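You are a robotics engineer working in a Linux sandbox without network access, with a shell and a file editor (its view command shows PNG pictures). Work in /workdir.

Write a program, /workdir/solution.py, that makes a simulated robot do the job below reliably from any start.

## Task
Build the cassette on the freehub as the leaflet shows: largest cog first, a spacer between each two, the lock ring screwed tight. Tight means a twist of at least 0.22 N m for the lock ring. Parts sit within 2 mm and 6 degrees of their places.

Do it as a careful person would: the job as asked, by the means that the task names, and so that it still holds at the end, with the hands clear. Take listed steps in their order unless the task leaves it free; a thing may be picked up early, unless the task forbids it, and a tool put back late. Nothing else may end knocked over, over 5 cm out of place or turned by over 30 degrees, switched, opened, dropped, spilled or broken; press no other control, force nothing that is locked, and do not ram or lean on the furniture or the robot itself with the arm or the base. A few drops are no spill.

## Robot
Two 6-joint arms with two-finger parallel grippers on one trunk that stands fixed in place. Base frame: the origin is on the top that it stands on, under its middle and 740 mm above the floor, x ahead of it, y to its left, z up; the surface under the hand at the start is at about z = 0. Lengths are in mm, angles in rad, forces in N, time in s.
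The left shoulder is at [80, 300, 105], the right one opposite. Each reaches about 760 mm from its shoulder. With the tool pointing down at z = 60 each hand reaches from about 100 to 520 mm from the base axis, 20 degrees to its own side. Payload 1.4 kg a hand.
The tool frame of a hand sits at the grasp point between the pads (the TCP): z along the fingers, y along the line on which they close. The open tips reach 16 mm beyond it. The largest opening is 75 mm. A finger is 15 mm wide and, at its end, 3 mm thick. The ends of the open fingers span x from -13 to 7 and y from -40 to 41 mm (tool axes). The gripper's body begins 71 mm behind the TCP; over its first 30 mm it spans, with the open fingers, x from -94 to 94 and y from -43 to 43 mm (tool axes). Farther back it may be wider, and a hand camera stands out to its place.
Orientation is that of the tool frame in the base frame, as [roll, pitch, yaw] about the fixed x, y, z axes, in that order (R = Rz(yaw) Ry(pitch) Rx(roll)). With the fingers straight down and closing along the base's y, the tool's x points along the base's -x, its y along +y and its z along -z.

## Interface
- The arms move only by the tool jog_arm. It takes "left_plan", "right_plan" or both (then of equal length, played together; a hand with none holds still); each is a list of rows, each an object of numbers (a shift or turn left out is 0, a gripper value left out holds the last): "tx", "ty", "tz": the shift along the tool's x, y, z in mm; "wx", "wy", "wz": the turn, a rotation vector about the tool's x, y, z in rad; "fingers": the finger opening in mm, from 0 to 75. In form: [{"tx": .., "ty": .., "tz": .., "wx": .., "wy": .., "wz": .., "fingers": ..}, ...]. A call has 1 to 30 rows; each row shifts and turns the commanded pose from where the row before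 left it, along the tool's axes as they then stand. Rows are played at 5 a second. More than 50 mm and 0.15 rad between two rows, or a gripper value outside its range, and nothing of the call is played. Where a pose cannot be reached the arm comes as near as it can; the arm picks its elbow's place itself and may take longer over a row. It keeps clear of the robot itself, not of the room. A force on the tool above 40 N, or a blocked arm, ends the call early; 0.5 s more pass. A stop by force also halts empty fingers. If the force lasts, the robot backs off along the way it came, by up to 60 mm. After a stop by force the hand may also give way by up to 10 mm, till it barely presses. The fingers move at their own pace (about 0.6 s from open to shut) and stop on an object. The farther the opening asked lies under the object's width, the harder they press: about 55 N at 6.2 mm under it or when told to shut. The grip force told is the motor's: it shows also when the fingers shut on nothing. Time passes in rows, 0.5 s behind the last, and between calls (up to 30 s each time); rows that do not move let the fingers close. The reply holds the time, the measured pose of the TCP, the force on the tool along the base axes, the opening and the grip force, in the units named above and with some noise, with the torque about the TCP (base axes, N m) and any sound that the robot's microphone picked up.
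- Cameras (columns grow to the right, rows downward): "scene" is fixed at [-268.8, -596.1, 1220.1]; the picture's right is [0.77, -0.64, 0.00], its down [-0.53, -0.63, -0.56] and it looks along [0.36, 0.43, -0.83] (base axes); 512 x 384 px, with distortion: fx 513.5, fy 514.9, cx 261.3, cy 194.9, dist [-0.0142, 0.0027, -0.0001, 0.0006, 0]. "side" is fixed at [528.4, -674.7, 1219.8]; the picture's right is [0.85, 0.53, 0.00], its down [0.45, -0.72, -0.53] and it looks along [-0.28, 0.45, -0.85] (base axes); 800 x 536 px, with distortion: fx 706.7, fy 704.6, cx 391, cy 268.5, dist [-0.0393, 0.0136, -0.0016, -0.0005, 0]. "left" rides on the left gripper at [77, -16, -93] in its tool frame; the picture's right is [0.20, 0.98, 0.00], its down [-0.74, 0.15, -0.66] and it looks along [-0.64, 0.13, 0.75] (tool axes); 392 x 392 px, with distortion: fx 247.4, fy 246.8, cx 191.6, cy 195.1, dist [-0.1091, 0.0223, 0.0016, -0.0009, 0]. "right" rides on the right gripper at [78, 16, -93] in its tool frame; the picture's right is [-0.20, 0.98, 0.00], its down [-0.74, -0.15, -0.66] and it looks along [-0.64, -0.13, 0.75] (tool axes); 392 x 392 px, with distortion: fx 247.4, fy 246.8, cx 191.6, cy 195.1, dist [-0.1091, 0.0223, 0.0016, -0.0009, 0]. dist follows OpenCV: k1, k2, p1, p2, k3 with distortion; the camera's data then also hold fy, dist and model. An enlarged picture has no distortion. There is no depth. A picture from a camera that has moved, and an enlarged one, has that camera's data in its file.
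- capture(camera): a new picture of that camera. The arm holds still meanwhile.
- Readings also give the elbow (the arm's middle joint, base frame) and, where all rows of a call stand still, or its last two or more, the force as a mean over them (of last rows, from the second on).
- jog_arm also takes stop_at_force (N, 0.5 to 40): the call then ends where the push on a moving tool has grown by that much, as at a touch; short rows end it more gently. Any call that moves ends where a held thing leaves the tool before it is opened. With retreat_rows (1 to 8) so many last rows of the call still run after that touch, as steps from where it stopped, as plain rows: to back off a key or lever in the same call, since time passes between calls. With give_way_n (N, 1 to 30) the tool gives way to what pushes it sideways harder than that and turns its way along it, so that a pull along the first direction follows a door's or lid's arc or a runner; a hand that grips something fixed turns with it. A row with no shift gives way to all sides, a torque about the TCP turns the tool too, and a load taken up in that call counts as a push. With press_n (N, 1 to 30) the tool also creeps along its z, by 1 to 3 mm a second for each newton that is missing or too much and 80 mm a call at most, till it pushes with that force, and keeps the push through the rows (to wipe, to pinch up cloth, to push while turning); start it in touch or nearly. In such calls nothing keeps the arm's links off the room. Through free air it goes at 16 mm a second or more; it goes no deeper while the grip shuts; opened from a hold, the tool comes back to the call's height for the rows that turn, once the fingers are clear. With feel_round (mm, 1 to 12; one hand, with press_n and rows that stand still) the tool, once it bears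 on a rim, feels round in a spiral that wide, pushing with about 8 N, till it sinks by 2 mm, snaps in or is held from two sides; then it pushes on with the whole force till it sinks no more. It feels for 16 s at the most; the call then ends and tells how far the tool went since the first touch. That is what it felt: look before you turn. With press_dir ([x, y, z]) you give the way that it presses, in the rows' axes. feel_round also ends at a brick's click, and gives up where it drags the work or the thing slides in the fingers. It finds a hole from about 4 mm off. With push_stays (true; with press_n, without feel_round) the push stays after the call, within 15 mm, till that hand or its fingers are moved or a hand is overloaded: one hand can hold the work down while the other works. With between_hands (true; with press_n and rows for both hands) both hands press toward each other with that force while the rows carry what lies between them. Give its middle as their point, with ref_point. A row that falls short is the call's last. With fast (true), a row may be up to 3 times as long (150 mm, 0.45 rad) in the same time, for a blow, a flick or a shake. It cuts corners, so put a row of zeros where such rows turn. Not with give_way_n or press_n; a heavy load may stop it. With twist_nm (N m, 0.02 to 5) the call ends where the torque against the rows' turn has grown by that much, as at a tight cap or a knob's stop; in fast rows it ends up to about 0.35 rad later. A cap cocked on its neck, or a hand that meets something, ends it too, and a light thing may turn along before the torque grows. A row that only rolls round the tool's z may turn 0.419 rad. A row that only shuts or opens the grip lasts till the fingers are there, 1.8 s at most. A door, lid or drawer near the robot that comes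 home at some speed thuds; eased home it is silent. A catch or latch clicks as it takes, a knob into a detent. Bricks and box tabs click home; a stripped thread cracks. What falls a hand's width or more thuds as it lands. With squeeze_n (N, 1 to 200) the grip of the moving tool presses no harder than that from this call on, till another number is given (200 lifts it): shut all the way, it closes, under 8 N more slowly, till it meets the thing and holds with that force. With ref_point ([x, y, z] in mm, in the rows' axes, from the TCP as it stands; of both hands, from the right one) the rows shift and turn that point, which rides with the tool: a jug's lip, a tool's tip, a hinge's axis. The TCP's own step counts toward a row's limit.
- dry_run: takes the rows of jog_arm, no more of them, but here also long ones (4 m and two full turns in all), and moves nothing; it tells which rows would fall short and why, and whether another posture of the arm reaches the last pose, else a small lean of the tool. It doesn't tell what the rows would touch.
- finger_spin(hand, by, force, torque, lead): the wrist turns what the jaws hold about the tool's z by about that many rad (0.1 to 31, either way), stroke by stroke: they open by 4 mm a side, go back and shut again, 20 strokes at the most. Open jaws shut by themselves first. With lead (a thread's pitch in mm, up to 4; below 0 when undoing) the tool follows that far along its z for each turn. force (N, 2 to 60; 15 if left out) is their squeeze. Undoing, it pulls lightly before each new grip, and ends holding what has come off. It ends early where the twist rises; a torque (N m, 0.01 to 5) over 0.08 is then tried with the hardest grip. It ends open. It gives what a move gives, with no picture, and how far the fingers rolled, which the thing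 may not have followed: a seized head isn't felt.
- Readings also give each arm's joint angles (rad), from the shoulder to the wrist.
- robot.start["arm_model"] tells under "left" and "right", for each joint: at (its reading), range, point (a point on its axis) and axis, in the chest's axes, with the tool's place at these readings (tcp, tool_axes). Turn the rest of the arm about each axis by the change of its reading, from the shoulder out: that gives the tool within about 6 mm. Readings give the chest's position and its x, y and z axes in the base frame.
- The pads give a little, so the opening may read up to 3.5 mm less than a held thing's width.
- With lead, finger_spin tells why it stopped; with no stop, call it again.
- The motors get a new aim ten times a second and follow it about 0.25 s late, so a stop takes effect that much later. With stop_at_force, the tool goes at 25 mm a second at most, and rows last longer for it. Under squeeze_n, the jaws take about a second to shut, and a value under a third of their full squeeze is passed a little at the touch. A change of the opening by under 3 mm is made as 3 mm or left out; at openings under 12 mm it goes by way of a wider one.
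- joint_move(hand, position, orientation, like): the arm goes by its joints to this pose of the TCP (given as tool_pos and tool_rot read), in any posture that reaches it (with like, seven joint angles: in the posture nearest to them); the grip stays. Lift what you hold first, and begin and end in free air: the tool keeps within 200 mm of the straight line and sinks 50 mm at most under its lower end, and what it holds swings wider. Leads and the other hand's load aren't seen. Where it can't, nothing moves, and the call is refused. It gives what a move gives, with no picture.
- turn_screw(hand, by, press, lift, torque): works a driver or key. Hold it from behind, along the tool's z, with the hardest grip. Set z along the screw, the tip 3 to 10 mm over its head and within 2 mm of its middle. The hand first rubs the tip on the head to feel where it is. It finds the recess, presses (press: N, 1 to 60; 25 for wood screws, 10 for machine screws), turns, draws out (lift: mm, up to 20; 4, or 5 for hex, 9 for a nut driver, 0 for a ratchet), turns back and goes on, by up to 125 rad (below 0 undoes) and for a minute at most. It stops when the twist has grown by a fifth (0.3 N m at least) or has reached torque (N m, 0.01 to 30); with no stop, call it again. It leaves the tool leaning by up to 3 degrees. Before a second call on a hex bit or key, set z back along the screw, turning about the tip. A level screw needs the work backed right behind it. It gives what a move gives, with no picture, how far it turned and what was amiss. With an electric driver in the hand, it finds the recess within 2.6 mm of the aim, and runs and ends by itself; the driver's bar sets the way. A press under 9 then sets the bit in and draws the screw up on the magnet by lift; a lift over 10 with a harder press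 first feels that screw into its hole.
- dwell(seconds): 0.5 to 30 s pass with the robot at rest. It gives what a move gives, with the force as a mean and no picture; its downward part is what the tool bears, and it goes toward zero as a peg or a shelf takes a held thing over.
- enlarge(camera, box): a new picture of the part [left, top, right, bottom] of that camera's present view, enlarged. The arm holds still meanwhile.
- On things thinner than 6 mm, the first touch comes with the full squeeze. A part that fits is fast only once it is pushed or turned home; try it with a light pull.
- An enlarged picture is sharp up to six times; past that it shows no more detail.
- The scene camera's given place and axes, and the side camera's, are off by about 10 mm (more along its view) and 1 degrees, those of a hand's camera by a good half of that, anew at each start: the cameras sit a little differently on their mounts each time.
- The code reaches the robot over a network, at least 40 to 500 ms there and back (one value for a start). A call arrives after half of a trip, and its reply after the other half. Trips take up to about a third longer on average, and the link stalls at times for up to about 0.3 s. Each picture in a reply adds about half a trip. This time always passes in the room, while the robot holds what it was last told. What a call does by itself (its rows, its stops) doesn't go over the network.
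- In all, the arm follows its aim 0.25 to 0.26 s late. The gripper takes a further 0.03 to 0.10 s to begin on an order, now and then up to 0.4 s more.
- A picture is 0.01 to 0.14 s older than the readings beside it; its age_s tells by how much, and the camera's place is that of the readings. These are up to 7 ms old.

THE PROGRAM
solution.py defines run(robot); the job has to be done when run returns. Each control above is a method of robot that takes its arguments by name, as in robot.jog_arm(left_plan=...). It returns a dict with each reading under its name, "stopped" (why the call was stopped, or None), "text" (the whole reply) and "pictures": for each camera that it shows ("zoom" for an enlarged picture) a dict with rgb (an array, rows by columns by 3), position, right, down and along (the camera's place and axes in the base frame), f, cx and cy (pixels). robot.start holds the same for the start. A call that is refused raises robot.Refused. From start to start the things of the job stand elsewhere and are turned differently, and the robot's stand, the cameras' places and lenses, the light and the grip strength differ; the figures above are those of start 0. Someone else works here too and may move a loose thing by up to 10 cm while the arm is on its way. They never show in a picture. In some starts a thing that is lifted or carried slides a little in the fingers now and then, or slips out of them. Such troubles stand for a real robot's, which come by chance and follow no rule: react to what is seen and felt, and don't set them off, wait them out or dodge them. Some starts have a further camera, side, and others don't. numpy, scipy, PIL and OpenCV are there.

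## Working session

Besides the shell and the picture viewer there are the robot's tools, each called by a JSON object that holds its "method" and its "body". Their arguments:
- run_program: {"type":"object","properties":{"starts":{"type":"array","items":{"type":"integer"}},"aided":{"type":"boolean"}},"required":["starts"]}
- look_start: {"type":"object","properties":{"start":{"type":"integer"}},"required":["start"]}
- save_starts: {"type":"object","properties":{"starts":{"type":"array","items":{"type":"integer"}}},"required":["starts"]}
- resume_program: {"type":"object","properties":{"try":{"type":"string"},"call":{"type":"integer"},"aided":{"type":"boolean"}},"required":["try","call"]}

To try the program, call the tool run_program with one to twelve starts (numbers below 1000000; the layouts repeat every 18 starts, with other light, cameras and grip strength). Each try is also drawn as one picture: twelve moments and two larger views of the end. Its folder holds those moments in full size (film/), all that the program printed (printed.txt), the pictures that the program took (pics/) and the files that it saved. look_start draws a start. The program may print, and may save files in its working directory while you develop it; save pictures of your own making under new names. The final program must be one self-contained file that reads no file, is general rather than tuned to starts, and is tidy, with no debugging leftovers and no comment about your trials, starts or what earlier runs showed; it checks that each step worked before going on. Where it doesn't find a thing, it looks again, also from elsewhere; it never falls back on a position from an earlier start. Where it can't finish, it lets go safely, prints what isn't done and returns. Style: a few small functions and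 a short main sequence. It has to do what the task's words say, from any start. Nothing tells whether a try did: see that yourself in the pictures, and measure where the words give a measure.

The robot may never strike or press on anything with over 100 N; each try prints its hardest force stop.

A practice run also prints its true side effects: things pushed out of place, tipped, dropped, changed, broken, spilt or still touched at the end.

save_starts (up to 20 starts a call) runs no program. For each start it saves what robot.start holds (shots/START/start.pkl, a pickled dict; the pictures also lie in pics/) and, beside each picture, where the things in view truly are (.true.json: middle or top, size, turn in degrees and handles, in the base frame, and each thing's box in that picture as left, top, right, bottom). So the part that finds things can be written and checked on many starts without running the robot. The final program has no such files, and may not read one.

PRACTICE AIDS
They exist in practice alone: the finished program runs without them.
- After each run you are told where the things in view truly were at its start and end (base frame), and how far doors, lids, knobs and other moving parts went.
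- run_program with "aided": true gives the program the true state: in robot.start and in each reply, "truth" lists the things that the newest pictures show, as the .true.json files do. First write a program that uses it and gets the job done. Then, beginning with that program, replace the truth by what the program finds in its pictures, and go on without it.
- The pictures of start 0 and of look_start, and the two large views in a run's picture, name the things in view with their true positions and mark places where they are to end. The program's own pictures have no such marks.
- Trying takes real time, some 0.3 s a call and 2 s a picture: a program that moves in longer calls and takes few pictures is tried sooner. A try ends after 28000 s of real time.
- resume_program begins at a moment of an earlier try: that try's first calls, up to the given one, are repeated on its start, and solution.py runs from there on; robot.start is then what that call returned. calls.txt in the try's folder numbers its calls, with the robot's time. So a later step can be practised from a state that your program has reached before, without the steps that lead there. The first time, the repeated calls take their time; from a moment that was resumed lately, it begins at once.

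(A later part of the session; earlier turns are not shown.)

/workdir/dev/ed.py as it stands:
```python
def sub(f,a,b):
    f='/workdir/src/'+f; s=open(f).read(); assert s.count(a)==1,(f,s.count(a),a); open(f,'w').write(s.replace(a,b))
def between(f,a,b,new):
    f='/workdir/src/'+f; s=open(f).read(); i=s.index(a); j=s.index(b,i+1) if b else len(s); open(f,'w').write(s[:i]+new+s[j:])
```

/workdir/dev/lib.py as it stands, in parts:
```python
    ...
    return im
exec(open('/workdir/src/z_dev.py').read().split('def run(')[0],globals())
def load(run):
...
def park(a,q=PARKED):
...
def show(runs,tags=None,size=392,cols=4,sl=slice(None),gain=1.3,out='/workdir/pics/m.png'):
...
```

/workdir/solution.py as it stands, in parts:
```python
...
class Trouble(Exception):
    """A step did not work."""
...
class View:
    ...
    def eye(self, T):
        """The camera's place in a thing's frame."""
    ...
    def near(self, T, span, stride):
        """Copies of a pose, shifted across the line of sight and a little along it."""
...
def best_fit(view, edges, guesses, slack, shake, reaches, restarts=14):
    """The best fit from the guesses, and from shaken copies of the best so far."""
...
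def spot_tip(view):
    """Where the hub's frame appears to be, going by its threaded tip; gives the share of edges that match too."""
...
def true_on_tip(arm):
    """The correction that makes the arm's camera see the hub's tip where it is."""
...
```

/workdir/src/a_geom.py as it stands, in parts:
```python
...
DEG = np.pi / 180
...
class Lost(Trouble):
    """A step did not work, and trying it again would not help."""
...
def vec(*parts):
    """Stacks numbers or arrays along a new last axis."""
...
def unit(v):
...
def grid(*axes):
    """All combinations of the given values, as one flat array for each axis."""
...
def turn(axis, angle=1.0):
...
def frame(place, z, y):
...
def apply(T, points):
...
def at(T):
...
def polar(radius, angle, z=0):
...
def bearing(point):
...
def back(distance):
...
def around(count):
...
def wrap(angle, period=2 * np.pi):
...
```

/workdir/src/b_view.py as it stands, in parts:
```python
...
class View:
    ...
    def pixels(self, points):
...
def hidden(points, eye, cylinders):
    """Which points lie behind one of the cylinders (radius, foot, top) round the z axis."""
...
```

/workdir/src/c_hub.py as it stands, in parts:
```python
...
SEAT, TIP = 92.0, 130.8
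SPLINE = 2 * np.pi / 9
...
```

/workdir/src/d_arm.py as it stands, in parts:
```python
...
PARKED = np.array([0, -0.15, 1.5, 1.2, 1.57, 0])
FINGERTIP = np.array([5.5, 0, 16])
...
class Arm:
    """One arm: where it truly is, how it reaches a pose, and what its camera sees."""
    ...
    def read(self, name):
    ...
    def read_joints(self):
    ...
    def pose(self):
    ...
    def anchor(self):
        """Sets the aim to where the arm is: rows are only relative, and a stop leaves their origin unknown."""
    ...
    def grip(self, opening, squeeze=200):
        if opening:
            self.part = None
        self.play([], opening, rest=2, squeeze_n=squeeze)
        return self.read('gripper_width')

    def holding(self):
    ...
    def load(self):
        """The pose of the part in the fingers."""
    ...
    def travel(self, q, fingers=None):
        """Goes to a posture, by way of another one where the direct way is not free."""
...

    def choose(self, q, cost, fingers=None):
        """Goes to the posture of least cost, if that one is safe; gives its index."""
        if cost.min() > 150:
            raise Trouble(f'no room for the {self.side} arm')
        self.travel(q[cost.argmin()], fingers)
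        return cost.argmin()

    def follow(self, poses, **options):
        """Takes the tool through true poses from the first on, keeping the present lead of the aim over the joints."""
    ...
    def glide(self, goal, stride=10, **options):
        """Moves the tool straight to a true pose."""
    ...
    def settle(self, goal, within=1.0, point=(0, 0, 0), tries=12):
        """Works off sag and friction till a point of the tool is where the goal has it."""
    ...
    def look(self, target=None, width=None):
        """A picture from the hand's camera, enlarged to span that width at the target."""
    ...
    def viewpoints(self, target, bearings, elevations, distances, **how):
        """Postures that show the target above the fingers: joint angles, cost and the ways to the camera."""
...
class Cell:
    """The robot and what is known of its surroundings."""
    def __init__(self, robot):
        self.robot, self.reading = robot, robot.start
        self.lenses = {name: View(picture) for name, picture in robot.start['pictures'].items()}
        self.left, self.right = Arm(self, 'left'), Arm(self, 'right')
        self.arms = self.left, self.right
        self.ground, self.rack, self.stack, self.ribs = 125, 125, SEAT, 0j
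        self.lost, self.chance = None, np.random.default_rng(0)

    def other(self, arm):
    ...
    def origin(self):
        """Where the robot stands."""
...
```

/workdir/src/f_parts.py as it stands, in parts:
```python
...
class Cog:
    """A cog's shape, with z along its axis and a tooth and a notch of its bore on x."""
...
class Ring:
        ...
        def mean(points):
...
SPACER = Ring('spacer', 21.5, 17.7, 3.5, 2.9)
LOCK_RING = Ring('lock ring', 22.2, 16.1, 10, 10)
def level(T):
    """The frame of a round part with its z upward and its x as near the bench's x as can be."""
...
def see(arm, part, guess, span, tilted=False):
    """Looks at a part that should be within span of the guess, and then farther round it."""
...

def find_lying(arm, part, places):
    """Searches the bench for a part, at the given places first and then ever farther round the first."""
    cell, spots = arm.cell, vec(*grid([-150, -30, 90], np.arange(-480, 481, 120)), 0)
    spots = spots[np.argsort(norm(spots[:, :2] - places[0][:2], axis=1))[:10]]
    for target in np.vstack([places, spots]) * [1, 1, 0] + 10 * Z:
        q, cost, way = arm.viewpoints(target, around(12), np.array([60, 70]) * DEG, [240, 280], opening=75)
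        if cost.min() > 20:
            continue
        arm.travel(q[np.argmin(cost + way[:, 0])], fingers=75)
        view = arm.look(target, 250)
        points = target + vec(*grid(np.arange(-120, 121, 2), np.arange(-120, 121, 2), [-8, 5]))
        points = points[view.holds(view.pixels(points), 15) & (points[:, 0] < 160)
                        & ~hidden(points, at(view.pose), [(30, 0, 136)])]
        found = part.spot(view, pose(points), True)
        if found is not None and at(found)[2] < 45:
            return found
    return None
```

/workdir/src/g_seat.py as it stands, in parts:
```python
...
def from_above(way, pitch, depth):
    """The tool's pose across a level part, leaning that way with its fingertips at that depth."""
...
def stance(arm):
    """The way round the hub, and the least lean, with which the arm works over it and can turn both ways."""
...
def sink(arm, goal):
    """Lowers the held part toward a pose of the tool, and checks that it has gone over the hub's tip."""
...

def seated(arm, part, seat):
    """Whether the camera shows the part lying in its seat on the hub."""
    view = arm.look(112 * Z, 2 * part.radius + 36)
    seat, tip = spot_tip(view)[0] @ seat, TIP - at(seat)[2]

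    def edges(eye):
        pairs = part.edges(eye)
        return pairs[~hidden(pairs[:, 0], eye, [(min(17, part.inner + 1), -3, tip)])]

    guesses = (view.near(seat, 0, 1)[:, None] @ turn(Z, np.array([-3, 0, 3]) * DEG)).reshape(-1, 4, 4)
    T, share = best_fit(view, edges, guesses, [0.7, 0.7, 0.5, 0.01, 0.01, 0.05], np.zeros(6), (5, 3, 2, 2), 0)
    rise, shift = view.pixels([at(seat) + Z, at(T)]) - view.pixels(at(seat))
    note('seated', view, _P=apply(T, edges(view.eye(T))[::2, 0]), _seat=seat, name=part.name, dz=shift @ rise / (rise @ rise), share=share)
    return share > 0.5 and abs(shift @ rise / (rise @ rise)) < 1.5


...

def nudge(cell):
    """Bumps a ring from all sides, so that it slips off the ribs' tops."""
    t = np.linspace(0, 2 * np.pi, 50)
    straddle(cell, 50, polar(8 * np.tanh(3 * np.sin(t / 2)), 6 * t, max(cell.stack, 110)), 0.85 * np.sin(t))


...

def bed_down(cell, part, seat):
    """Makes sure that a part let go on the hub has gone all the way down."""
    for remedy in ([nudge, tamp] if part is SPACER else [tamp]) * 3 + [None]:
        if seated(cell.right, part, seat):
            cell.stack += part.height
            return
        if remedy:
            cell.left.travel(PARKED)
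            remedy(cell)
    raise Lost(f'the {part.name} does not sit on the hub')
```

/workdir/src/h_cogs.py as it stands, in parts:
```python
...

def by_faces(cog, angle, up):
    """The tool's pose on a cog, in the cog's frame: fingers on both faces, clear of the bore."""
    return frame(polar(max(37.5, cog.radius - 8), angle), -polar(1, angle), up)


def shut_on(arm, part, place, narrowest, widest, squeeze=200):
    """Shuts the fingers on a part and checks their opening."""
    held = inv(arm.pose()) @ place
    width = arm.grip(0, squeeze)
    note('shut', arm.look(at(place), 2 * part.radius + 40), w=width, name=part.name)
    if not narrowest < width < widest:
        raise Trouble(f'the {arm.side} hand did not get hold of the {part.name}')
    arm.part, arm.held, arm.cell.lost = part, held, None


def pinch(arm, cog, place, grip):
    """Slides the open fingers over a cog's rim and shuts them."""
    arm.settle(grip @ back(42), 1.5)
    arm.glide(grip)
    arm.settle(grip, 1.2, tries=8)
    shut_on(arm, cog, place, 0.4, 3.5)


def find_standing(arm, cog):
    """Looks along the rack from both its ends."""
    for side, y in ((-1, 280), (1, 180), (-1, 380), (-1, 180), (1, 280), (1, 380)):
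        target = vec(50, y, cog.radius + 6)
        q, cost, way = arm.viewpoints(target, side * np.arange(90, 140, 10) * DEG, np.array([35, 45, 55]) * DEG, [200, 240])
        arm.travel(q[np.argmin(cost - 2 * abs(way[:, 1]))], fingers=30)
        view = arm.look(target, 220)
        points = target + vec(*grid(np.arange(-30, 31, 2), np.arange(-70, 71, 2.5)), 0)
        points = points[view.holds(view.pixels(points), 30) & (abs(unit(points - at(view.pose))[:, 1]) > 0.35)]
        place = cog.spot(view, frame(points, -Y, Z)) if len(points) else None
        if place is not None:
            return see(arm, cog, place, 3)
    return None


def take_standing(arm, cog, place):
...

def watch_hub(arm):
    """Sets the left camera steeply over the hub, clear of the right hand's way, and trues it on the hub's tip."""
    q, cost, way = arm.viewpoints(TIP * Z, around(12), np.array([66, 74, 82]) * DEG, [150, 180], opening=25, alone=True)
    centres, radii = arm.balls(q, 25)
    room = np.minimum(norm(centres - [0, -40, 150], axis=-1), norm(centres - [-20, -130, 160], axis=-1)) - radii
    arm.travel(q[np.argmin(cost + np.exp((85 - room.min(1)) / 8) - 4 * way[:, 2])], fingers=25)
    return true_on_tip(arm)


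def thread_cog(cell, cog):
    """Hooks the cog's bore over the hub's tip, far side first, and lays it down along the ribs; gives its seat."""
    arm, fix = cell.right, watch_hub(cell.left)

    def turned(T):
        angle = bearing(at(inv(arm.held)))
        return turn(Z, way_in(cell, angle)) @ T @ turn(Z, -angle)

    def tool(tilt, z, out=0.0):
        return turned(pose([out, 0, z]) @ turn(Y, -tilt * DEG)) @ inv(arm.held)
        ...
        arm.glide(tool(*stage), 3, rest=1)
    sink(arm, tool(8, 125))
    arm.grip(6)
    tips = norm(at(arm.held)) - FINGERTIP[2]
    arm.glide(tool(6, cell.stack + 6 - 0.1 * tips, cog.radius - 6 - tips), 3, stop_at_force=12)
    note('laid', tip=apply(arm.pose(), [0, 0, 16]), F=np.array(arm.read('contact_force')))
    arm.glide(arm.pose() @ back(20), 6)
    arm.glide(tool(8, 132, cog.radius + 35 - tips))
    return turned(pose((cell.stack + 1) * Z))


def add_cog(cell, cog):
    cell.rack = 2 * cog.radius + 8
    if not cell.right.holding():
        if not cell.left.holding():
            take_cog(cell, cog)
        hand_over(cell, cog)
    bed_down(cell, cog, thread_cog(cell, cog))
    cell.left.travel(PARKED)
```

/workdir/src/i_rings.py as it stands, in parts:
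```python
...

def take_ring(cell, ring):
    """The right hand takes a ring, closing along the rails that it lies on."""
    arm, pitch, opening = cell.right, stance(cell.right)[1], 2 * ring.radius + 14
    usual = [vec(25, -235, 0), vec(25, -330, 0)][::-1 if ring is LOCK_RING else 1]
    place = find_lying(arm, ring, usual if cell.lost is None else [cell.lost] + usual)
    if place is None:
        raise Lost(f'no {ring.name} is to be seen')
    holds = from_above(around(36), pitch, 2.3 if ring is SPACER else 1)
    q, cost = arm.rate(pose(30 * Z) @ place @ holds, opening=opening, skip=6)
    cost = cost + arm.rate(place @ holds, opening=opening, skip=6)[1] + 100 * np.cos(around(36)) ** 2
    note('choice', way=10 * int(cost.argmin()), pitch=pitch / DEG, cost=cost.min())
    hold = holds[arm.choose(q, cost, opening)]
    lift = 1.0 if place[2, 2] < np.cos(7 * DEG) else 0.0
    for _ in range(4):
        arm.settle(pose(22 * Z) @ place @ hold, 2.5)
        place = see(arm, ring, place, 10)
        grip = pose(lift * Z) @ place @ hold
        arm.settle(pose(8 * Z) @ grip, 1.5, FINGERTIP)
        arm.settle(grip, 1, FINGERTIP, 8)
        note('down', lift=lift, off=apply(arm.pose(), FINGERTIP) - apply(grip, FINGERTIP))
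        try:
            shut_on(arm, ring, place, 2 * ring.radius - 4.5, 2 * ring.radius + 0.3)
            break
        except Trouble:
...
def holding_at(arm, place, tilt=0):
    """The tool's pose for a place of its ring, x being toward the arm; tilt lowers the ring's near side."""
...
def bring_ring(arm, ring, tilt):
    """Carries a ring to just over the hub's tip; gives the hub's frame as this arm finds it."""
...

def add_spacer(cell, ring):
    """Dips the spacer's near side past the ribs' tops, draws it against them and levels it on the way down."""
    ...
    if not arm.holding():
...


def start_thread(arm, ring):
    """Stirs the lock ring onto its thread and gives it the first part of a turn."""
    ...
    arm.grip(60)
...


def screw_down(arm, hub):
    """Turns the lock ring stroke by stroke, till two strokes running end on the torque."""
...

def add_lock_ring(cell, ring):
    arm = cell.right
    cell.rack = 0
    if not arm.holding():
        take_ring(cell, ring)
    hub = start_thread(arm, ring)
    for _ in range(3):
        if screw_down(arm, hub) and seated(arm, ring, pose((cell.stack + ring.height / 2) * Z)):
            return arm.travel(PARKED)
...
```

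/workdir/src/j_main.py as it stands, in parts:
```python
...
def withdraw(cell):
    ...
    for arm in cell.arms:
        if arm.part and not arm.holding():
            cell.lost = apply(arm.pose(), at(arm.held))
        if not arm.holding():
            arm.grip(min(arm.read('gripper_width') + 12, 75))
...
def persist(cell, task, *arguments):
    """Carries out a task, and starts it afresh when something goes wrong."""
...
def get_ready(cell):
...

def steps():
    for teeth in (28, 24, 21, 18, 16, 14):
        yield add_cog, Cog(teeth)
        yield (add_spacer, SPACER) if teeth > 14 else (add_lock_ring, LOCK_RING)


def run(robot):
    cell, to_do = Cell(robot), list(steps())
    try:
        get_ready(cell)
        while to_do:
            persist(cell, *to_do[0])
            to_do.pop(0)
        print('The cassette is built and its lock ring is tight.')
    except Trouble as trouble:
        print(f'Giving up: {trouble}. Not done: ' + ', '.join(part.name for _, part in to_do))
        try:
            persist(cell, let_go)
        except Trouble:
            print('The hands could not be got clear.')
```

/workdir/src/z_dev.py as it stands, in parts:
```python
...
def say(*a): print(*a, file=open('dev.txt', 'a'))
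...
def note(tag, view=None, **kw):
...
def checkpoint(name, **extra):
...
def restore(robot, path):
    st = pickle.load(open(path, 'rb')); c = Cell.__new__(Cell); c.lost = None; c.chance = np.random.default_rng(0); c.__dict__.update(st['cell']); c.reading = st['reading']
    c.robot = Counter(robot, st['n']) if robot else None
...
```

View /workdir/pics/m.png

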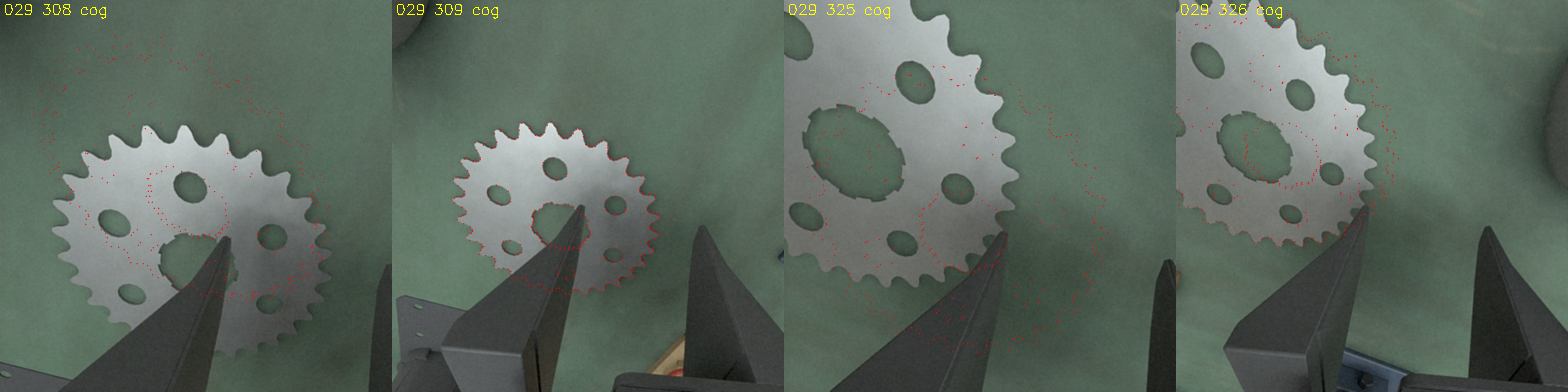

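```bash
cd /workdir; cp -r src dev/old3
python3 - <<'E'
exec(open('dev/ed.py').read())
between('f_parts.py','def find_lying',None,'''def scan(arm, part, target, span, heights=(2, 15)):
    """Looks down for a part that lies within span of the target, at about one of these heights."""
    target, strides = np.r_[target[:2], np.mean(heights)], np.arange(-span, span + 1, 2)
    q, cost, way = arm.viewpoints(target, around(12), np.array([60, 70]) * DEG, [240, 280], opening=75, alone=True)
    if cost.min() > 20:
        return None
    arm.cell.other(arm).park()
    arm.travel(q[np.argmin(cost + way[:, 0])], fingers=75)
    view = arm.look(target, max(2 * span + 10, span + 2 * part.radius))
    points = target * [1, 1, 0] + vec(*grid(strides, strides, heights))
    points = points[view.holds(view.pixels(points), 15) & (points[:, 0] < 160)
                    & ~hidden(points, at(view.pose), [(30, 0, SEAT)])]
    found = part.spot(view, pose(points), True)
    return found if found is not None and min(heights) - 12 < at(found)[2] < max(heights) + 25 else None


def search(cell, part, usual):
    """Looks for a part: where it slipped from the hand, where it usually is, then ever farther over the bench."""
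    def on_bench(spot):
        return scan(cell.left if isinstance(part, Cog) and spot[1] > cell.origin()[1] else cell.right, part, spot, 120)

    spots = [vec(50, 270 if isinstance(part, Cog) else -270, 0)]
    if cell.lost is not None:
        spots = [cell.lost]
        if norm(cell.lost[:2]) < 90:
            yield scan(cell.right, part, Z, 50, np.linspace(cell.stack + 2, TIP + 4, 5))
        yield on_bench(cell.lost)
    yield from usual
    others = vec(*grid([-150, -30, 90], np.arange(-480, 481, 120)), 0)
    for spot in others[np.argsort(norm(others - spots[0], axis=1))]:
        yield on_bench(spot)


def find(cell, part, usual):
    for place in search(cell, part, usual):
        if place is not None:
            return place
    raise Lost(f'the {part.name} is nowhere to be seen')


def round_hub(part, place):
    """Whether a part has dropped over the hub's tip."""
    return norm(at(place)[:2]) < 6 and at(place)[2] - part.height / 2 < TIP - 2


''')
sub('d_arm.py','''    def choose(self''','''    def park(self):
        if abs(self.read_joints() - PARKED).max() > 0.1:
            self.travel(PARKED)

    def choose(self''')
between('h_cogs.py','def find_standing','def watch_hub','''def along_rack(arm, cog):
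    """Looks for a cog along the rack, from both its ends."""
    arm.cell.other(arm).park()
    for side, y in ((-1, 280), (1, 180), (-1, 380), (-1, 180), (1, 280), (1, 380)):
        target = vec(50, y, cog.radius + 6)
        q, cost, way = arm.viewpoints(target, side * np.arange(90, 140, 10) * DEG, np.array([35, 45, 55]) * DEG, [200, 240])
        arm.travel(q[np.argmin(cost - 2 * abs(way[:, 1]))], fingers=30)
        view = arm.look(target, 220)
        points = target + vec(*grid(np.arange(-30, 31, 2), np.arange(-70, 71, 2.5)), 0)
        points = points[view.holds(view.pixels(points), 30) & (abs(unit(points - at(view.pose))[:, 1]) > 0.35)]
        place = cog.spot(view, frame(points, -Y, Z)) if len(points) else None
        yield None if place is None else see(arm, cog, place, 3)


def take_standing(arm, cog, place):
    angles = np.arange(-30, 46, 3) * DEG
    grips = place @ by_faces(cog, bearing(place[2, :2]) + angles, -Z)
    q, cost = arm.rate(grips @ back(42), opening=30, skip=2)
    cost = cost + arm.rate(grips, opening=30, skip=6)[1] + arm.rate(pose(35 * Z) @ grips, skip=2)[1] + angles ** 2
    note('choice', cost=cost.min())
    pinch(arm, cog, place, grips[arm.choose(q, cost, 30)])
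    arm.glide(pose(40 * Z) @ arm.pose())


def take_perched(arm, cog, place):
    """Takes a cog that has fallen on the hub's tip by its faces."""
    grips = place @ by_faces(cog, around(72), Z)
    q, cost = arm.rate(grips @ back(42), opening=24, skip=2)
    cost = cost + arm.rate(grips, opening=24, skip=6)[1] + (5 * (way_in(arm.cell, around(72)) - 263 * DEG)) ** 2
    note('choice', cost=cost.min())
    grip = inv(place) @ grips[arm.choose(q, cost, 24)]
    pinch(arm, cog, place, place @ grip)
    arm.glide(pose(25 * Z) @ arm.pose())


def take_lying(cell, cog, place):
    """The hand that gets at a lying cog best takes it by the bore and the rim, gently, so as not to ride over them."""
    span, (ways, pitches) = cog.radius - 16, grid(around(24), np.array([0, 7, 14]) * DEG)
    holds = turn(Z, ways) @ pose([4, -16 - span / 2, 0]) @ from_above(0, pitches, 1)

    def rate(arm):
        q, cost = arm.rate(pose(30 * Z) @ place @ holds, opening=span + 16, skip=6, alone=True)
        cost = cost + arm.rate(place @ holds, opening=span + 16, skip=6, alone=True)[1]
        return q, cost + 100 * pitches - at(place @ holds)[:, 2] / 5 + cell.chance.uniform(0, 1, len(q))

    arm, (q, cost) = min(((arm, rate(arm)) for arm in cell.arms), key=lambda entry: entry[1][1].min())
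    note('choice', side=arm.side, cost=cost.min(), pitch=pitches[cost.argmin()] / DEG)
    cell.other(arm).park()
    hold = holds[arm.choose(q, cost, span + 16)]
    place = alike(see(arm, cog, place, 10, True), place, cog)
    arm.settle(pose(6 * Z) @ place @ hold, 1, FINGERTIP)
    arm.glide(pose(-14 * Z) @ place @ hold, 3, rest=1)
    note('down', tip=apply(inv(place) @ arm.pose(), FINGERTIP), F=np.array(arm.read('contact_force')))
    shut_on(arm, cog, place, span - 5, span + 4, squeeze=21)
    arm.glide(pose(40 * Z) @ arm.pose(), 6)


def by_edges(arm):
    return arm.holding() and abs(arm.held[2, 2]) > 0.5


def show_cog(giver, taker):
    """One hand holds its cog up between the arms, and the other one's camera measures it there."""
    cell, side = giver.cell, 1 if giver.side == 'left' else -1
    if by_edges(giver):
        plane = frame(cell.origin() + [230, 30 * side, 185], [0, 0.5 * side, 0.87], Y)
        spins = side * np.arange(50, 131, 20) * DEG
    else:
        plane = frame(cell.origin() + [210, 0, 210], [-0.87, 0, -0.5], Y)
        spins = bearing(plane[2, :2]) + np.array([60, -60]) * DEG
        spins = spins[[apply(plane, polar(1, spins))[:, 1].argmax()]]
    giver.choose(*giver.rate(plane @ turn(Z, spins - bearing(at(inv(giver.held)))) @ inv(giver.held)))
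    guess = giver.load()
    q, cost, way = taker.viewpoints(at(guess), around(18), np.array([10, 25, 40, 55, 70]) * DEG, [150, 190], opening=24)
    taker.travel(q[np.argmin(cost - abs(way @ guess[:3, 2]) + cell.chance.uniform(0, 0.1, len(q)))], fingers=24)
    return see(taker, giver.part, guess, 12)


def way_in(cell, angle):
    """The way round the hub, near the right arm's best, from which a cog held at this angle fits the ribs."""
    best = 265 * DEG
    return best + wrap(np.angle(cell.ribs) / 9 + angle - best, SPLINE)


def hand_over(giver, taker):
    cog, place = giver.part, show_cog(giver, taker)
    offsets = np.arange(105, 256, 2) * DEG
    angles = bearing(apply(inv(place), at(giver.pose()))) + offsets
    grips = place @ by_faces(cog, angles, Z if taker.side == 'right' else -Z)
    q, cost = taker.rate(grips @ back(42), opening=24)
    cost = cost + taker.rate(grips, opening=24, skip=6)[1] + (5 * (way_in(giver.cell, angles) - 263 * DEG)) ** 2
    note('choice', off=offsets[cost.argmin()] / DEG, cost=cost.min(), way=way_in(giver.cell, angles)[cost.argmin()] / DEG)
    pinch(taker, cog, place, grips[taker.choose(q, cost, 24)])
    giver.grip(giver.read('gripper_width') + (10 if by_edges(giver) else 22))
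    giver.glide(giver.pose() @ back(50))


''')
between('h_cogs.py','def add_cog',None,'''def add_cog(cell, cog):
    """The left hand takes the cog from the rack and hands it to the right one, which puts it on."""
    left, right = cell.arms
    cell.rack = 2 * cog.radius + 8
    if not (left.holding() or right.holding()):
        place = find(cell, cog, along_rack(left, cog))
        if round_hub(cog, place):
            return bed_down(cell, cog, pose((cell.stack + 1) * Z) @ turn(Z, way_in(cell, 0) + wrap(bearing(place[:2, 0]) - way_in(cell, 0), 0)))
        if abs(place[2, 2]) < 0.8:
            take_standing(left, cog, place)
        elif at(place)[2] > SEAT:
            take_perched(right, cog, place)
        else:
            take_lying(cell, cog, place)
    if by_edges(right):
        hand_over(right, left)
        right.park()
    if not right.holding():
        hand_over(left, right)
    bed_down(cell, cog, thread_cog(cell, cog))
    left.park()


''')
E
grep -n "PARKED\|find_lying" src/*.py
```

```text
src/d_arm.py:5:PARKED = np.array([0, -0.15, 1.5, 1.2, 1.57, 0])
src/d_arm.py:168:        vias = np.vstack([(here + q) / 2 + spread * np.linspace(0, 1, 150)[:, None], PARKED + spread[:50]])
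src/d_arm.py:184:        if abs(self.read_joints() - PARKED).max() > 0.1:
src/d_arm.py:185:            self.travel(PARKED)
src/e_cal.py:40:        arm.travel(PARKED)
src/e_cal.py:76:            return arm.travel(PARKED)
src/e_cal.py:82:    arm.play(np.linspace(arm.aim, PARKED, 9)[1:])
src/g_seat.py:72:            cell.left.travel(PARKED)
src/i_rings.py:10:    place = find_lying(arm, ring, usual if cell.lost is None else [cell.lost] + usual)
src/i_rings.py:71:    arm.travel(PARKED)
src/i_rings.py:113:            return arm.travel(PARKED)
src/j_main.py:14:            arm.travel(PARKED)
src/j_main.py:41:        arm.travel(PARKED)
```

```bash
cd /workdir; python3 - <<'E'
exec(open('dev/ed.py').read())
import re
for f in ('e_cal.py','g_seat.py','i_rings.py','j_main.py'):
    s=open('src/'+f).read(); s=s.replace('.travel(PARKED)','.park()'); open('src/'+f,'w').write(s)
sub('d_arm.py','''        if opening:
            self.part = None
''','''        if opening and self.part:
            self.cell.clue, self.part = at(self.load()), None
''')
sub('d_arm.py','self.lost, self.chance','self.clue, self.chance')
between('f_parts.py','def search',None,'''def search(cell, part, usual):
    """Looks for a part: where it was last seen or held, where it usually is, then ever farther over the bench."""
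    def on_bench(spot):
        return scan(cell.left if isinstance(part, Cog) and spot[1] > cell.origin()[1] else cell.right, part, spot, 120)

    start = vec(50, 270 if isinstance(part, Cog) else -270, 0) if cell.clue is None else cell.clue
    if norm(start[:2]) < 90:
        yield scan(cell.right, part, Z, 50, np.linspace(cell.stack + 2, TIP + 4, 5))
    if cell.clue is not None:
        yield on_bench(start)
    yield from usual
    spots = vec(*grid([-150, -30, 90], np.arange(-480, 481, 120)), 0)
    for spot in spots[np.argsort(norm(spots - start, axis=1))]:
        yield on_bench(spot)


def find(cell, part, usual):
    for place in search(cell, part, usual):
        if place is not None:
            cell.clue = at(place)
            return place
    raise Lost(f'the {part.name} is nowhere to be seen')


def round_hub(part, place):
    """Whether a part has come down over the hub's tip."""
    return norm(at(place)[:2]) < 6 and at(place)[2] - part.height / 2 < TIP - 2


''')
between('g_seat.py','def seated','def nudge','''def seated(arm, part):
    """Whether the camera shows the part lying on the stack."""
    view, height = arm.look(112 * Z, 2 * part.radius + 36), arm.cell.stack + part.height / 2
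    seat = spot_tip(view)[0] @ pose(height * Z)

    def edges(eye):
        pairs = part.edges(eye)
        return pairs[~hidden(pairs[:, 0], eye, [(min(17, part.inner + 1), -3, TIP - height)])]

    turns = turn(Z, np.angle(arm.cell.ribs) / 9 + sum(grid(around(9), np.array([-3, 0, 3]) * DEG)))
    guesses = (view.near(seat, 0, 1)[:, None] @ turns).reshape(-1, 4, 4)
    T, share = best_fit(view, edges, guesses, [0.7, 0.7, 0.5, 0.01, 0.01, 0.05], np.zeros(6), (5, 3, 2, 2), 0)
    rise, shift = view.pixels([at(seat) + Z, at(T)]) - view.pixels(at(seat))
    note('seated', view, _P=apply(T, edges(view.eye(T))[::2, 0]), _seat=seat, name=part.name, dz=shift @ rise / (rise @ rise), share=share)
    return share > 0.5 and abs(shift @ rise / (rise @ rise)) < 1.5


def hover(arm, opening):
    """Takes the open fingers to just over the hub; gives the hub's frame as this arm finds it."""
    hold = from_above(*stance(arm), 0)
    arm.cell.other(arm).park()
    arm.travel(arm.rate(pose(158 * Z) @ hold)[0], opening)
    hub = inv(true_on_tip(arm))
    arm.settle(hub @ pose(139 * Z) @ hold, 1, FINGERTIP)
    return hub


def straddle(cell, opening, places, swings):
    """Takes the open fingers down on both sides of the hub, through these places and turns, and up again."""
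    arm, (way, pitch) = cell.right, stance(cell.right)
    places = np.vstack([np.linspace(139 * Z, places[0], 4), places, np.linspace(places[-1], 150 * Z, 5)])
    arm.follow(hover(arm, opening) @ pose(places) @ from_above(way + np.pad(swings, (4, 5)), pitch, 0), rest=1)
    note('straddled', opening=opening)


''')
between('g_seat.py','def bed_down',None,'''def bed_down(cell, part):
    """Makes sure that a part let go on the hub has gone all the way down."""
    for remedy in [nudge, tamp] if part is SPACER else [tamp, tamp]:
        if seated(cell.right, part):
            return
        remedy(cell)
    if not seated(cell.right, part):
        raise Trouble(f'the {part.name} does not sit on the stack')


''')
between('h_cogs.py','def shut_on','def along_rack','''def shut_on(arm, part, place, narrowest, widest, squeeze=200):
    """Shuts the fingers on a part and checks their opening."""
    held = inv(arm.pose()) @ place
    width = arm.grip(0, squeeze)
    note('shut', arm.look(at(place), 2 * part.radius + 40), w=width, name=part.name)
    if not narrowest < width < widest:
        raise Trouble(f'the {arm.side} hand did not get hold of the {part.name}')
    arm.part, arm.held = part, held


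def pinch(arm, cog, place, grips, opening, cost):
    """Slides the open fingers over a cog's rim, into the best of these grips, and shuts them."""
    q, approach = arm.rate(grips @ back(42), opening=opening, skip=2)
    note('choice', cost=(cost + approach + arm.rate(grips, opening=opening, skip=6)[1]).min())
    grip = grips[arm.choose(q, cost + approach + arm.rate(grips, opening=opening, skip=6)[1], opening)]
    arm.settle(grip @ back(42), 1.5)
    arm.glide(grip)
    arm.settle(grip, 1.2, tries=8)
    shut_on(arm, cog, place, 0.4, 3.5)


def way_in(cell, angle):
    """The way round the hub, near the right arm's best, from which a cog held at this angle fits the ribs."""
    return BEST_WAY + wrap(np.angle(cell.ribs) / 9 + angle - BEST_WAY, SPLINE)


def pinch_for_hub(arm, cog, place, angles, opening):
    """Takes a cog at the one of these angles that suits the hub's ribs."""
    grips = place @ by_faces(cog, angles, Z if arm.side == 'right' else -Z)
    pinch(arm, cog, place, grips, opening, (5 * (way_in(arm.cell, angles) - BEST_WAY + 2 * DEG)) ** 2)


''')
sub('h_cogs.py','def by_faces','BEST_WAY = 265 * DEG\n\n\ndef by_faces')
between('h_cogs.py','def take_standing','def take_lying','''def take_standing(arm, cog, place):
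    angles = np.arange(-30, 46, 3) * DEG
    grips = place @ by_faces(cog, bearing(place[2, :2]) + angles, -Z)
    pinch(arm, cog, place, grips, 30, arm.rate(pose(35 * Z) @ grips, skip=2)[1] + angles ** 2)
    arm.glide(pose(40 * Z) @ arm.pose())


''')
sub('h_cogs.py','place = alike(see(arm, cog, place, 10, True), place, cog)','place = level(see(arm, cog, place, 10, True))')
between('h_cogs.py','''def way_in(cell, angle):
    """The way round the hub, near the right arm's best, from which a cog held at this angle fits the ribs."""
    best''','def watch_hub','''def hand_over(giver, taker):
    place = show_cog(giver, taker)
    angles = bearing(apply(inv(place), at(giver.pose()))) + np.arange(105, 256, 2) * DEG
    pinch_for_hub(taker, giver.part, place, angles, 24)
    giver.grip(giver.read('gripper_width') + (10 if by_edges(giver) else 22))
    giver.glide(giver.pose() @ back(50))


def take_cog(cell, cog):
    """Gets the cog into the right hand, by its faces; gives False if it is on the hub already."""
    left, right = cell.arms
    if not (left.holding() or right.holding()):
        place = find(cell, cog, along_rack(left, cog))
        if round_hub(cog, place):
            return False
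        if abs(place[2, 2]) < 0.8:
            take_standing(left, cog, place)
        elif at(place)[2] > SEAT:
            pinch_for_hub(right, cog, see(right, cog, place, 5, True), around(180), 16)
            right.glide(pose(25 * Z) @ right.pose())
        else:
            take_lying(cell, cog, level(place))
    if by_edges(right):
        hand_over(right, left)
        right.park()
    if not right.holding():
        hand_over(left, right)
    return True


''')
sub('h_cogs.py','''    return turned(pose((cell.stack + 1) * Z))
''','')
sub('h_cogs.py',' along the ribs; gives its seat."""',' along the ribs."""')
between('h_cogs.py','def add_cog',None,'''def add_cog(cell, cog):
    cell.rack = 2 * cog.radius + 8
    if take_cog(cell, cog):
        thread_cog(cell, cog)
    bed_down(cell, cog)


''')
between('i_rings.py','def take_ring','    lift = 1.0','''def take_ring(cell, ring):
    """Gets a ring into the right hand, closing along the rails; gives False if it is on the hub already."""
    arm, pitch, opening = cell.right, stance(cell.right)[1], 2 * ring.radius + 14
    if arm.holding():
        return True
    place = find(cell, ring, (scan(arm, ring, vec(25, y), 120) for y in (-235, -330)[::-1 if ring is LOCK_RING else 1]))
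    if round_hub(ring, place):
        return False
    holds = from_above(around(36), pitch, 2.3 if ring is SPACER else 1)
    q, cost = arm.rate(pose(30 * Z) @ place @ holds, opening=opening, skip=6)
    cost = cost + arm.rate(place @ holds, opening=opening, skip=6)[1]
    fingers = apply(place @ holds, FINGERTIP + np.outer([1, -1], Y) * opening / 2)
    cost += 100 * np.cos(around(36)) ** 2 * (8 < at(place)[2] < 30 and at(place)[1] < -150) + np.exp((30 - norm(fingers[..., :2], axis=2).min(1)) / 5)
    note('choice', way=10 * int(cost.argmin()), pitch=pitch / DEG, cost=cost.min())
    hold = holds[arm.choose(q, cost, opening)]
''')
sub('i_rings.py','''    arm.glide(pose(40 * Z) @ arm.pose())
''','''    arm.glide(pose(40 * Z) @ arm.pose())
    return True
''')
between('i_rings.py','def add_spacer','def start_thread','''def hook_spacer(arm, ring):
    """Dips the spacer's near side past the ribs' tops, draws it against them and levels it on the way down."""
    hub = bring_ring(arm, ring, 11)
    for out, z, tilt in ((0, 126, 11), (3, 119, 11), (-5, 118, 10)):
        arm.glide(hub @ holding_at(arm, [out, 0, z], tilt), 3, rest=1)
    sink(arm, hub @ holding_at(arm, [-2, 0, max(arm.cell.stack + 1, 110)], 2))
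    arm.grip(2 * ring.radius + 12)
    arm.glide(hub @ holding_at(arm, 150 * Z), 8)


def add_spacer(cell, ring):
    if take_ring(cell, ring):
        hook_spacer(cell.right, ring)
    bed_down(cell, ring)


''')
between('i_rings.py','def add_lock_ring',None,'''def add_lock_ring(cell, ring):
    arm, cell.rack = cell.right, 0
    hub = start_thread(arm, ring) if take_ring(cell, ring) else hover(arm, 60)
    if not (screw_down(arm, hub) and seated(arm, ring)):
        raise Trouble('the lock ring is not tight')


''')
sub('j_main.py','''        if arm.part and not arm.holding():
            cell.lost = apply(arm.pose(), at(arm.held))
''','')
between('j_main.py','def steps',None,'''def steps():
    for teeth in (28, 24, 21, 18, 16, 14):
        yield add_cog, Cog(teeth)
        yield (add_spacer, SPACER) if teeth > 14 else (add_lock_ring, LOCK_RING)


def add(cell, task, part):
    persist(cell, task, part)
    cell.stack, cell.clue = cell.stack + part.height, None


def run(robot):
    cell, to_do = Cell(robot), list(steps())
    try:
        get_ready(cell)
        while to_do:
            add(cell, *to_do[0])
            to_do.pop(0)
        print('The cassette is built and its lock ring is tight.')
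    except Trouble as trouble:
        print(f'Giving up: {trouble}. Not done: ' + ', '.join(part.name for _, part in to_do))
    try:
        persist(cell, let_go)
    except Trouble:
        print('The hands could not be got clear.')


''')
sub('z_dev.py','c.lost = None','c.clue = None')
E
cat > dev/xd.py <<'E'
DROPS = {}
def arm_drop(c, when):
    """dev only: open the fingers after so many moving rows with a part in hand"""
    c.drop = when
_play = Arm.play
def play(self, path, fingers=None, rest=0, **o):
    c = self.cell; d = getattr(c, 'drop', None)
    if d is not None and self.holding() and len(path) and not c.other(self).holding() and sys._getframe(1).f_code.co_name in ('travel', 'follow'):
        if d(self, path) is not None:
            k = d(self, path); c.drop = None
            if k: _play(self, path[:k])
            say('DROP', self.part.name, self.side, at(self.load()).round(), 'tilt', round(np.arccos(abs(self.load()[2, 2])) / DEG), [f.name for f in traceback.extract_stack()[-5:-1]])
            _play(self, [], 75, rest=4); _play(self, [], 0, rest=2); self.anchor()
            raise Trouble('dropped on purpose')
        c.rows += len(path)
    return _play(self, path, fingers, rest, **o)
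import sys
Arm.play = play
def after_rows(c, n):
    c.rows = 0
    return lambda arm, path: n - c.rows if n - c.rows < len(path) else None
def job(c, first=0, last=12, drops=None):
    for i, (task, part) in list(enumerate(steps()))[first:last]:
        c.drop = None if drops is None else drops(i, part)
        say('PART', i, part.name)
        add(c, task, part)
        say('rows', getattr(c, 'rows', 0)); c.drop = None
        checkpoint(f'p{i + 1}')
    persist(c, let_go)
    print('DONE', c.robot.n, c.reading['clock'])
E
cat dev/xd.py > dev/xe.py; cat >> dev/xe.py <<'E'
def experiment(robot):
    c=restore(robot,'/workdir/runs/027_start41/cp_ready.pkl'); c.robot.n=135; c.reading=robot.start; c.right.anchor(); c.left.anchor(); c.clue=vec(-140,-45,0)
    job(c,0,4,lambda i,part: after_rows(c,[10000,30,45,8][i]))
E
dev/mk.sh xe; python3 -m pyflakes solution.py 2>&1 | head
```

```text
python3.13: No module named pyflakes
```

{"method": "resume_program", "body": {"try": "027_start41", "call": 135}}

```text
start 41: the program ran to its end; ended at 817 s after 210 calls; force stops 0; side effects: none; picture: runs/030_start41/film.png
truly, at the start (base frame, mm): twenty-eight tooth cog middle [340.0, 293.0, 65.0], turned 90.0 degrees; cog spacer middle [270.0, -200.0, 17.0], turned -90.0 degrees; twenty-four tooth cog middle [340.0, 193.0, 57.0], turned 90.0 degrees; cog spacer middle [270.0, -275.0, 17.0], turned -90.0 degrees; twenty-one tooth cog middle [340.0, 393.0, 50.0], turned 90.0 degrees; cog spacer middle [270.0, -350.0, 17.0], turned -90.0 degrees; eighteen tooth cog middle [339.0, 145.0, 44.0], turned 0.0 degrees; cog spacer middle [357.0, -209.0, 14.0], turned -96.0 degrees; sixteen tooth cog middle [339.0, 245.0, 40.0], turned 0.0 degrees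; cog spacer middle [356.0, -275.0, 17.0], turned -95.0 degrees; fourteen tooth cog middle [338.0, 345.0, 36.0], turned 0.0 degrees; lock ring middle [355.0, -352.0, 20.0], turned -88.0 degrees; leaflet middle [507.0, -79.0, 133.0], turned -87.0 degrees; enamel mug middle [630.0, -580.0, 40.0], turned -76.0 degrees; small enamel tin middle [630.0, 580.0, 36.0], turned -110.0 degrees
truly, at the end (base frame, mm): twenty-eight tooth cog middle [290.0, 0.0, 93.0], turned 109.0 degrees; cog spacer middle [270.0, -200.0, 17.0], turned -90.0 degrees; twenty-four tooth cog middle [340.0, 193.0, 57.0], turned 90.0 degrees; cog spacer middle [247.0, -12.0, 96.0], turned 43.0 degrees; twenty-one tooth cog middle [340.0, 393.0, 50.0], turned 90.0 degrees; cog spacer middle [307.0, 39.0, 96.0], turned 99.0 degrees; eighteen tooth cog middle [339.0, 145.0, 44.0], turned 0.0 degrees; cog spacer middle [357.0, -209.0, 14.0], turned -96.0 degrees; sixteen tooth cog middle [339.0, 245.0, 40.0], turned 0.0 degrees; cog spacer middle [356.0, -275.0, 17.0], turned -95.0 degrees; fourteen tooth cog middle [338.0, 345.0, 36.0], turned 0.0 degrees; lock ring middle [355.0, -352.0, 20.0], turned -88.0 degrees; leaflet middle [507.0, -79.0, 133.0], turned -87.0 degrees; small enamel tin middle [630.0, 580.0, 36.0], turned -110.0 degrees
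dropped on purpose; trying again
the right camera does not see the spacer; trying again
the spacer does not sit on the stack; trying again
the spacer does not sit on the stack; trying again
the right camera does not see the spacer; trying again
the right camera does not see the spacer; trying again
the right camera does not see the spacer; trying again
the right camera does not see the spacer; trying again
the right camera does not see the spacer; trying again
the right camera does not see the spacer; trying again
FAILED Lost('it went wrong too many times')
```

```bash
cd /workdir; cut -c1-150 runs/030*/dev.txt | head -70;  python3 -c "
import sys; sys.path.insert(0,'dev')
exec(open('dev/lib.py').read())
show('030',tags=['ring','seated'],size=300,cols=5,sl=slice(3,18))
"
```

```text
PART 0 28T cog
[140] cog {'teeth': 28, 'T': [-149.3, -44.8, 2.4, -0.6, 0.6, -78.4], 'share': 0.9}
[140] choice {'side': 'left', 'cost': -2.92, 'pitch': 0.0}
[144] cog {'teeth': 28, 'T': [-147.2, -46.6, 1.9, 0.2, 0.4, -78.8], 'share': 0.79}
[150] down {'tip': [31.03, -26.19, -0.97], 'F': [0.1, -3.7, 8.8]}
[152] shut {'w': 42.4, 'name': '28T cog'}
[157] cog {'teeth': 28, 'T': [-62.9, 36.9, 180.4, -20.2, 23.9, 97.2], 'share': 0.66}
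[157] choice {'cost': 0.08}
[162] shut {'w': 1.6, 'name': '28T cog'}
[166] tip {'T': [0.8, -0.1, 69.2, 0.0, -0.0, -0.0], 'share': 0.65}
[168] cog {'teeth': 28, 'T': [7.2, -6.3, 156.4, -6.1, 13.4, 108.3], 'share': 0.7}
[173] cog {'teeth': 28, 'T': [1.7, 3.5, 143.2, -6.1, 12.7, 109.4], 'share': 0.83}
[174] above {'miss': 0.72, 'held': [-0.9, -0.2, 56.3, -80.1, -48.8, -48.5]}
[178] sink {'name': '28T cog', 'place': [0.35, -1.72, 124.93], 'F': [0.2, -0.1, -0.3]}
[180] laid {'tip': [-8.92, -49.86, 103.79], 'F': [0.2, 0.4, 0.0]}
[183] tip {'T': [0.6, 0.8, 67.2, 0.0, -0.0, -0.0], 'share': 0.88}
[183] seated {'name': '28T cog', 'dz': -0.18, 'share': 0.71}
rows 69
checkpoint p1 183
PART 1 spacer
[186] ring {'T': [-17.5, -352.2, 12.6, -1.4, -0.4, 0.0], 'score': 0.97, 'share': 0.97}
[186] choice {'way': 90, 'pitch': 18.0, 'cost': 0.03}
[189] ring {'T': [-21.6, -352.5, 16.1, -1.0, 0.2, -0.0], 'score': 0.97, 'share': 0.95}
[192] down {'lift': 0.0, 'off': [-0.14, -0.85, -0.8]}
[194] shut {'w': 41.6, 'name': 'spacer'}
[198] ring {'T': [15.5, 15.6, 161.2, -3.7, -11.3, 141.2], 'score': 0.92, 'share': 0.75}
[199] tip {'T': [1.0, 2.7, 70.3, -0.0, 0.0, -0.0], 'share': 0.61}
[201] ring {'T': [2.8, 4.8, 151.8, 8.1, -6.2, 1.6], 'score': 0.98, 'share': 0.83}
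[202] above {'miss': 0.53, 'held': [2.0, -0.4, 13.1, 72.7, -146.3, -11.0]}
DROP spacer right [ -1.   2. 134.] tilt 11 ['add_spacer', 'hook_spacer', 'glide', 'follow']
[206] trouble {'why': 'dropped on purpose'}
[210] ring {'T': [11.0, 3.4, 156.7, 10.0, -13.6, -0.6], 'score': 0.08, 'share': 0.18}
[211] ring {'T': [6.7, 4.5, 126.1, -3.1, -5.6, -0.4], 'score': 0.1, 'share': 0.5}
[211] trouble {'why': 'the right camera does not see the spacer'}
[216] ring {'T': [-1.0, 1.3, 120.9, 5.4, -27.3, 0.7], 'score': 0.94, 'share': 0.83}
[217] tip {'T': [-0.1, 1.6, 69.9, -0.0, 0.0, -0.0], 'share': 0.76}
[217] seated {'name': 'spacer', 'dz': -0.11, 'share': 0.21}
[219] tip {'T': [0.8, 1.8, 70.4, 0.0, 0.0, 0.0], 'share': 0.62}
[223] straddled {'opening': 50}
[224] tip {'T': [2.2, 0.8, 69.9, 0.0, 0.0, -0.0], 'share': 0.69}
[224] seated {'name': 'spacer', 'dz': -0.24, 'share': 0.14}
[226] tip {'T': [2.5, 0.7, 70.0, 0.0, -0.0, -0.0], 'share': 0.56}
[230] straddled {'opening': 39}
[231] tip {'T': [1.4, 1.2, 70.0, -0.0, 0.0, -0.0], 'share': 0.66}
[231] seated {'name': 'spacer', 'dz': -0.6, 'share': 0.23}
[231] trouble {'why': 'the spacer does not sit on the stack'}
[236] ring {'T': [-17.2, -0.2, 138.1, -16.3, -15.5, -0.1], 'score': 0.2, 'share': 0.24}
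[238] ring {'T': [116.8, 24.2, 13.3, 14.2, -8.1, 0.6], 'score': 0.34, 'share': 0.42}
[240] ring {'T': [-18.3, -275.8, 13.7, -0.9, 0.1, -0.1], 'score': 0.98, 'share': 0.9}
[240] choice {'way': 270, 'pitch': 18.0, 'cost': 0.03}
[243] ring {'T': [-21.1, -271.0, 14.6, -0.6, 0.5, -0.0], 'score': 0.79, 'share': 0.96}
[245] down {'lift': 0.0, 'off': [-0.85, 0.56, 0.02]}
[247] shut {'w': 41.6, 'name': 'spacer'}
[250] ring {'T': [10.3, 16.0, 162.1, 9.1, -3.1, -36.8], 'score': 0.99, 'share': 0.82}
[251] tip {'T': [-0.6, 0.7, 72.1, -0.0, 0.0, -0.0], 'share': 0.55}
[253] ring {'T': [0.8, 1.8, 153.2, 7.9, -6.2, 0.2], 'score': 0.95, 'share': 0.85}
[256] above {'miss': 0.85, 'held': [4.5, -0.5, 12.4, 72.6, -146.9, -12.1]}
[260] sink {'name': 'spacer', 'place': [0.87, 4.92, 128.24], 'F': [-3.2, -4.1, 12.6]}
[263] tip {'T': [-0.8, -0.3, 72.3, -0.0, 0.0, 0.0], 'share': 0.57}
[263] seated {'name': 'spacer', 'dz': -0.29, 'share': 0.29}
[265] tip {'T': [-0.4, 0.8, 71.5, 0.0, 0.0, -0.0], 'share': 0.53}
[273] straddled {'opening': 50}
[274] tip {'T': [2.1, 0.8, 70.1, 0.0, 0.0, -0.0], 'share': 0.74}
[274] seated {'name': 'spacer', 'dz': -0.48, 'share': 0.17}
[276] tip {'T': [0.9, 1.5, 70.1, 0.0, 0.0, -0.0], 'share': 0.59}
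[284] straddled {'opening': 39}
[285] tip {'T': [2.3, 0.9, 69.8, 0.0, -0.0, -0.0], 'share': 0.68}
[285] seated {'name': 'spacer', 'dz': -0.51, 'share': 0.18}
[285] trouble {'why': 'the spacer does not sit on the stack'}
[290] ring {'T': [18.6, 40.7, 92.2, 0.6, -0.1, -0.1], 'score': 1.0, 'share': 0.93}
```

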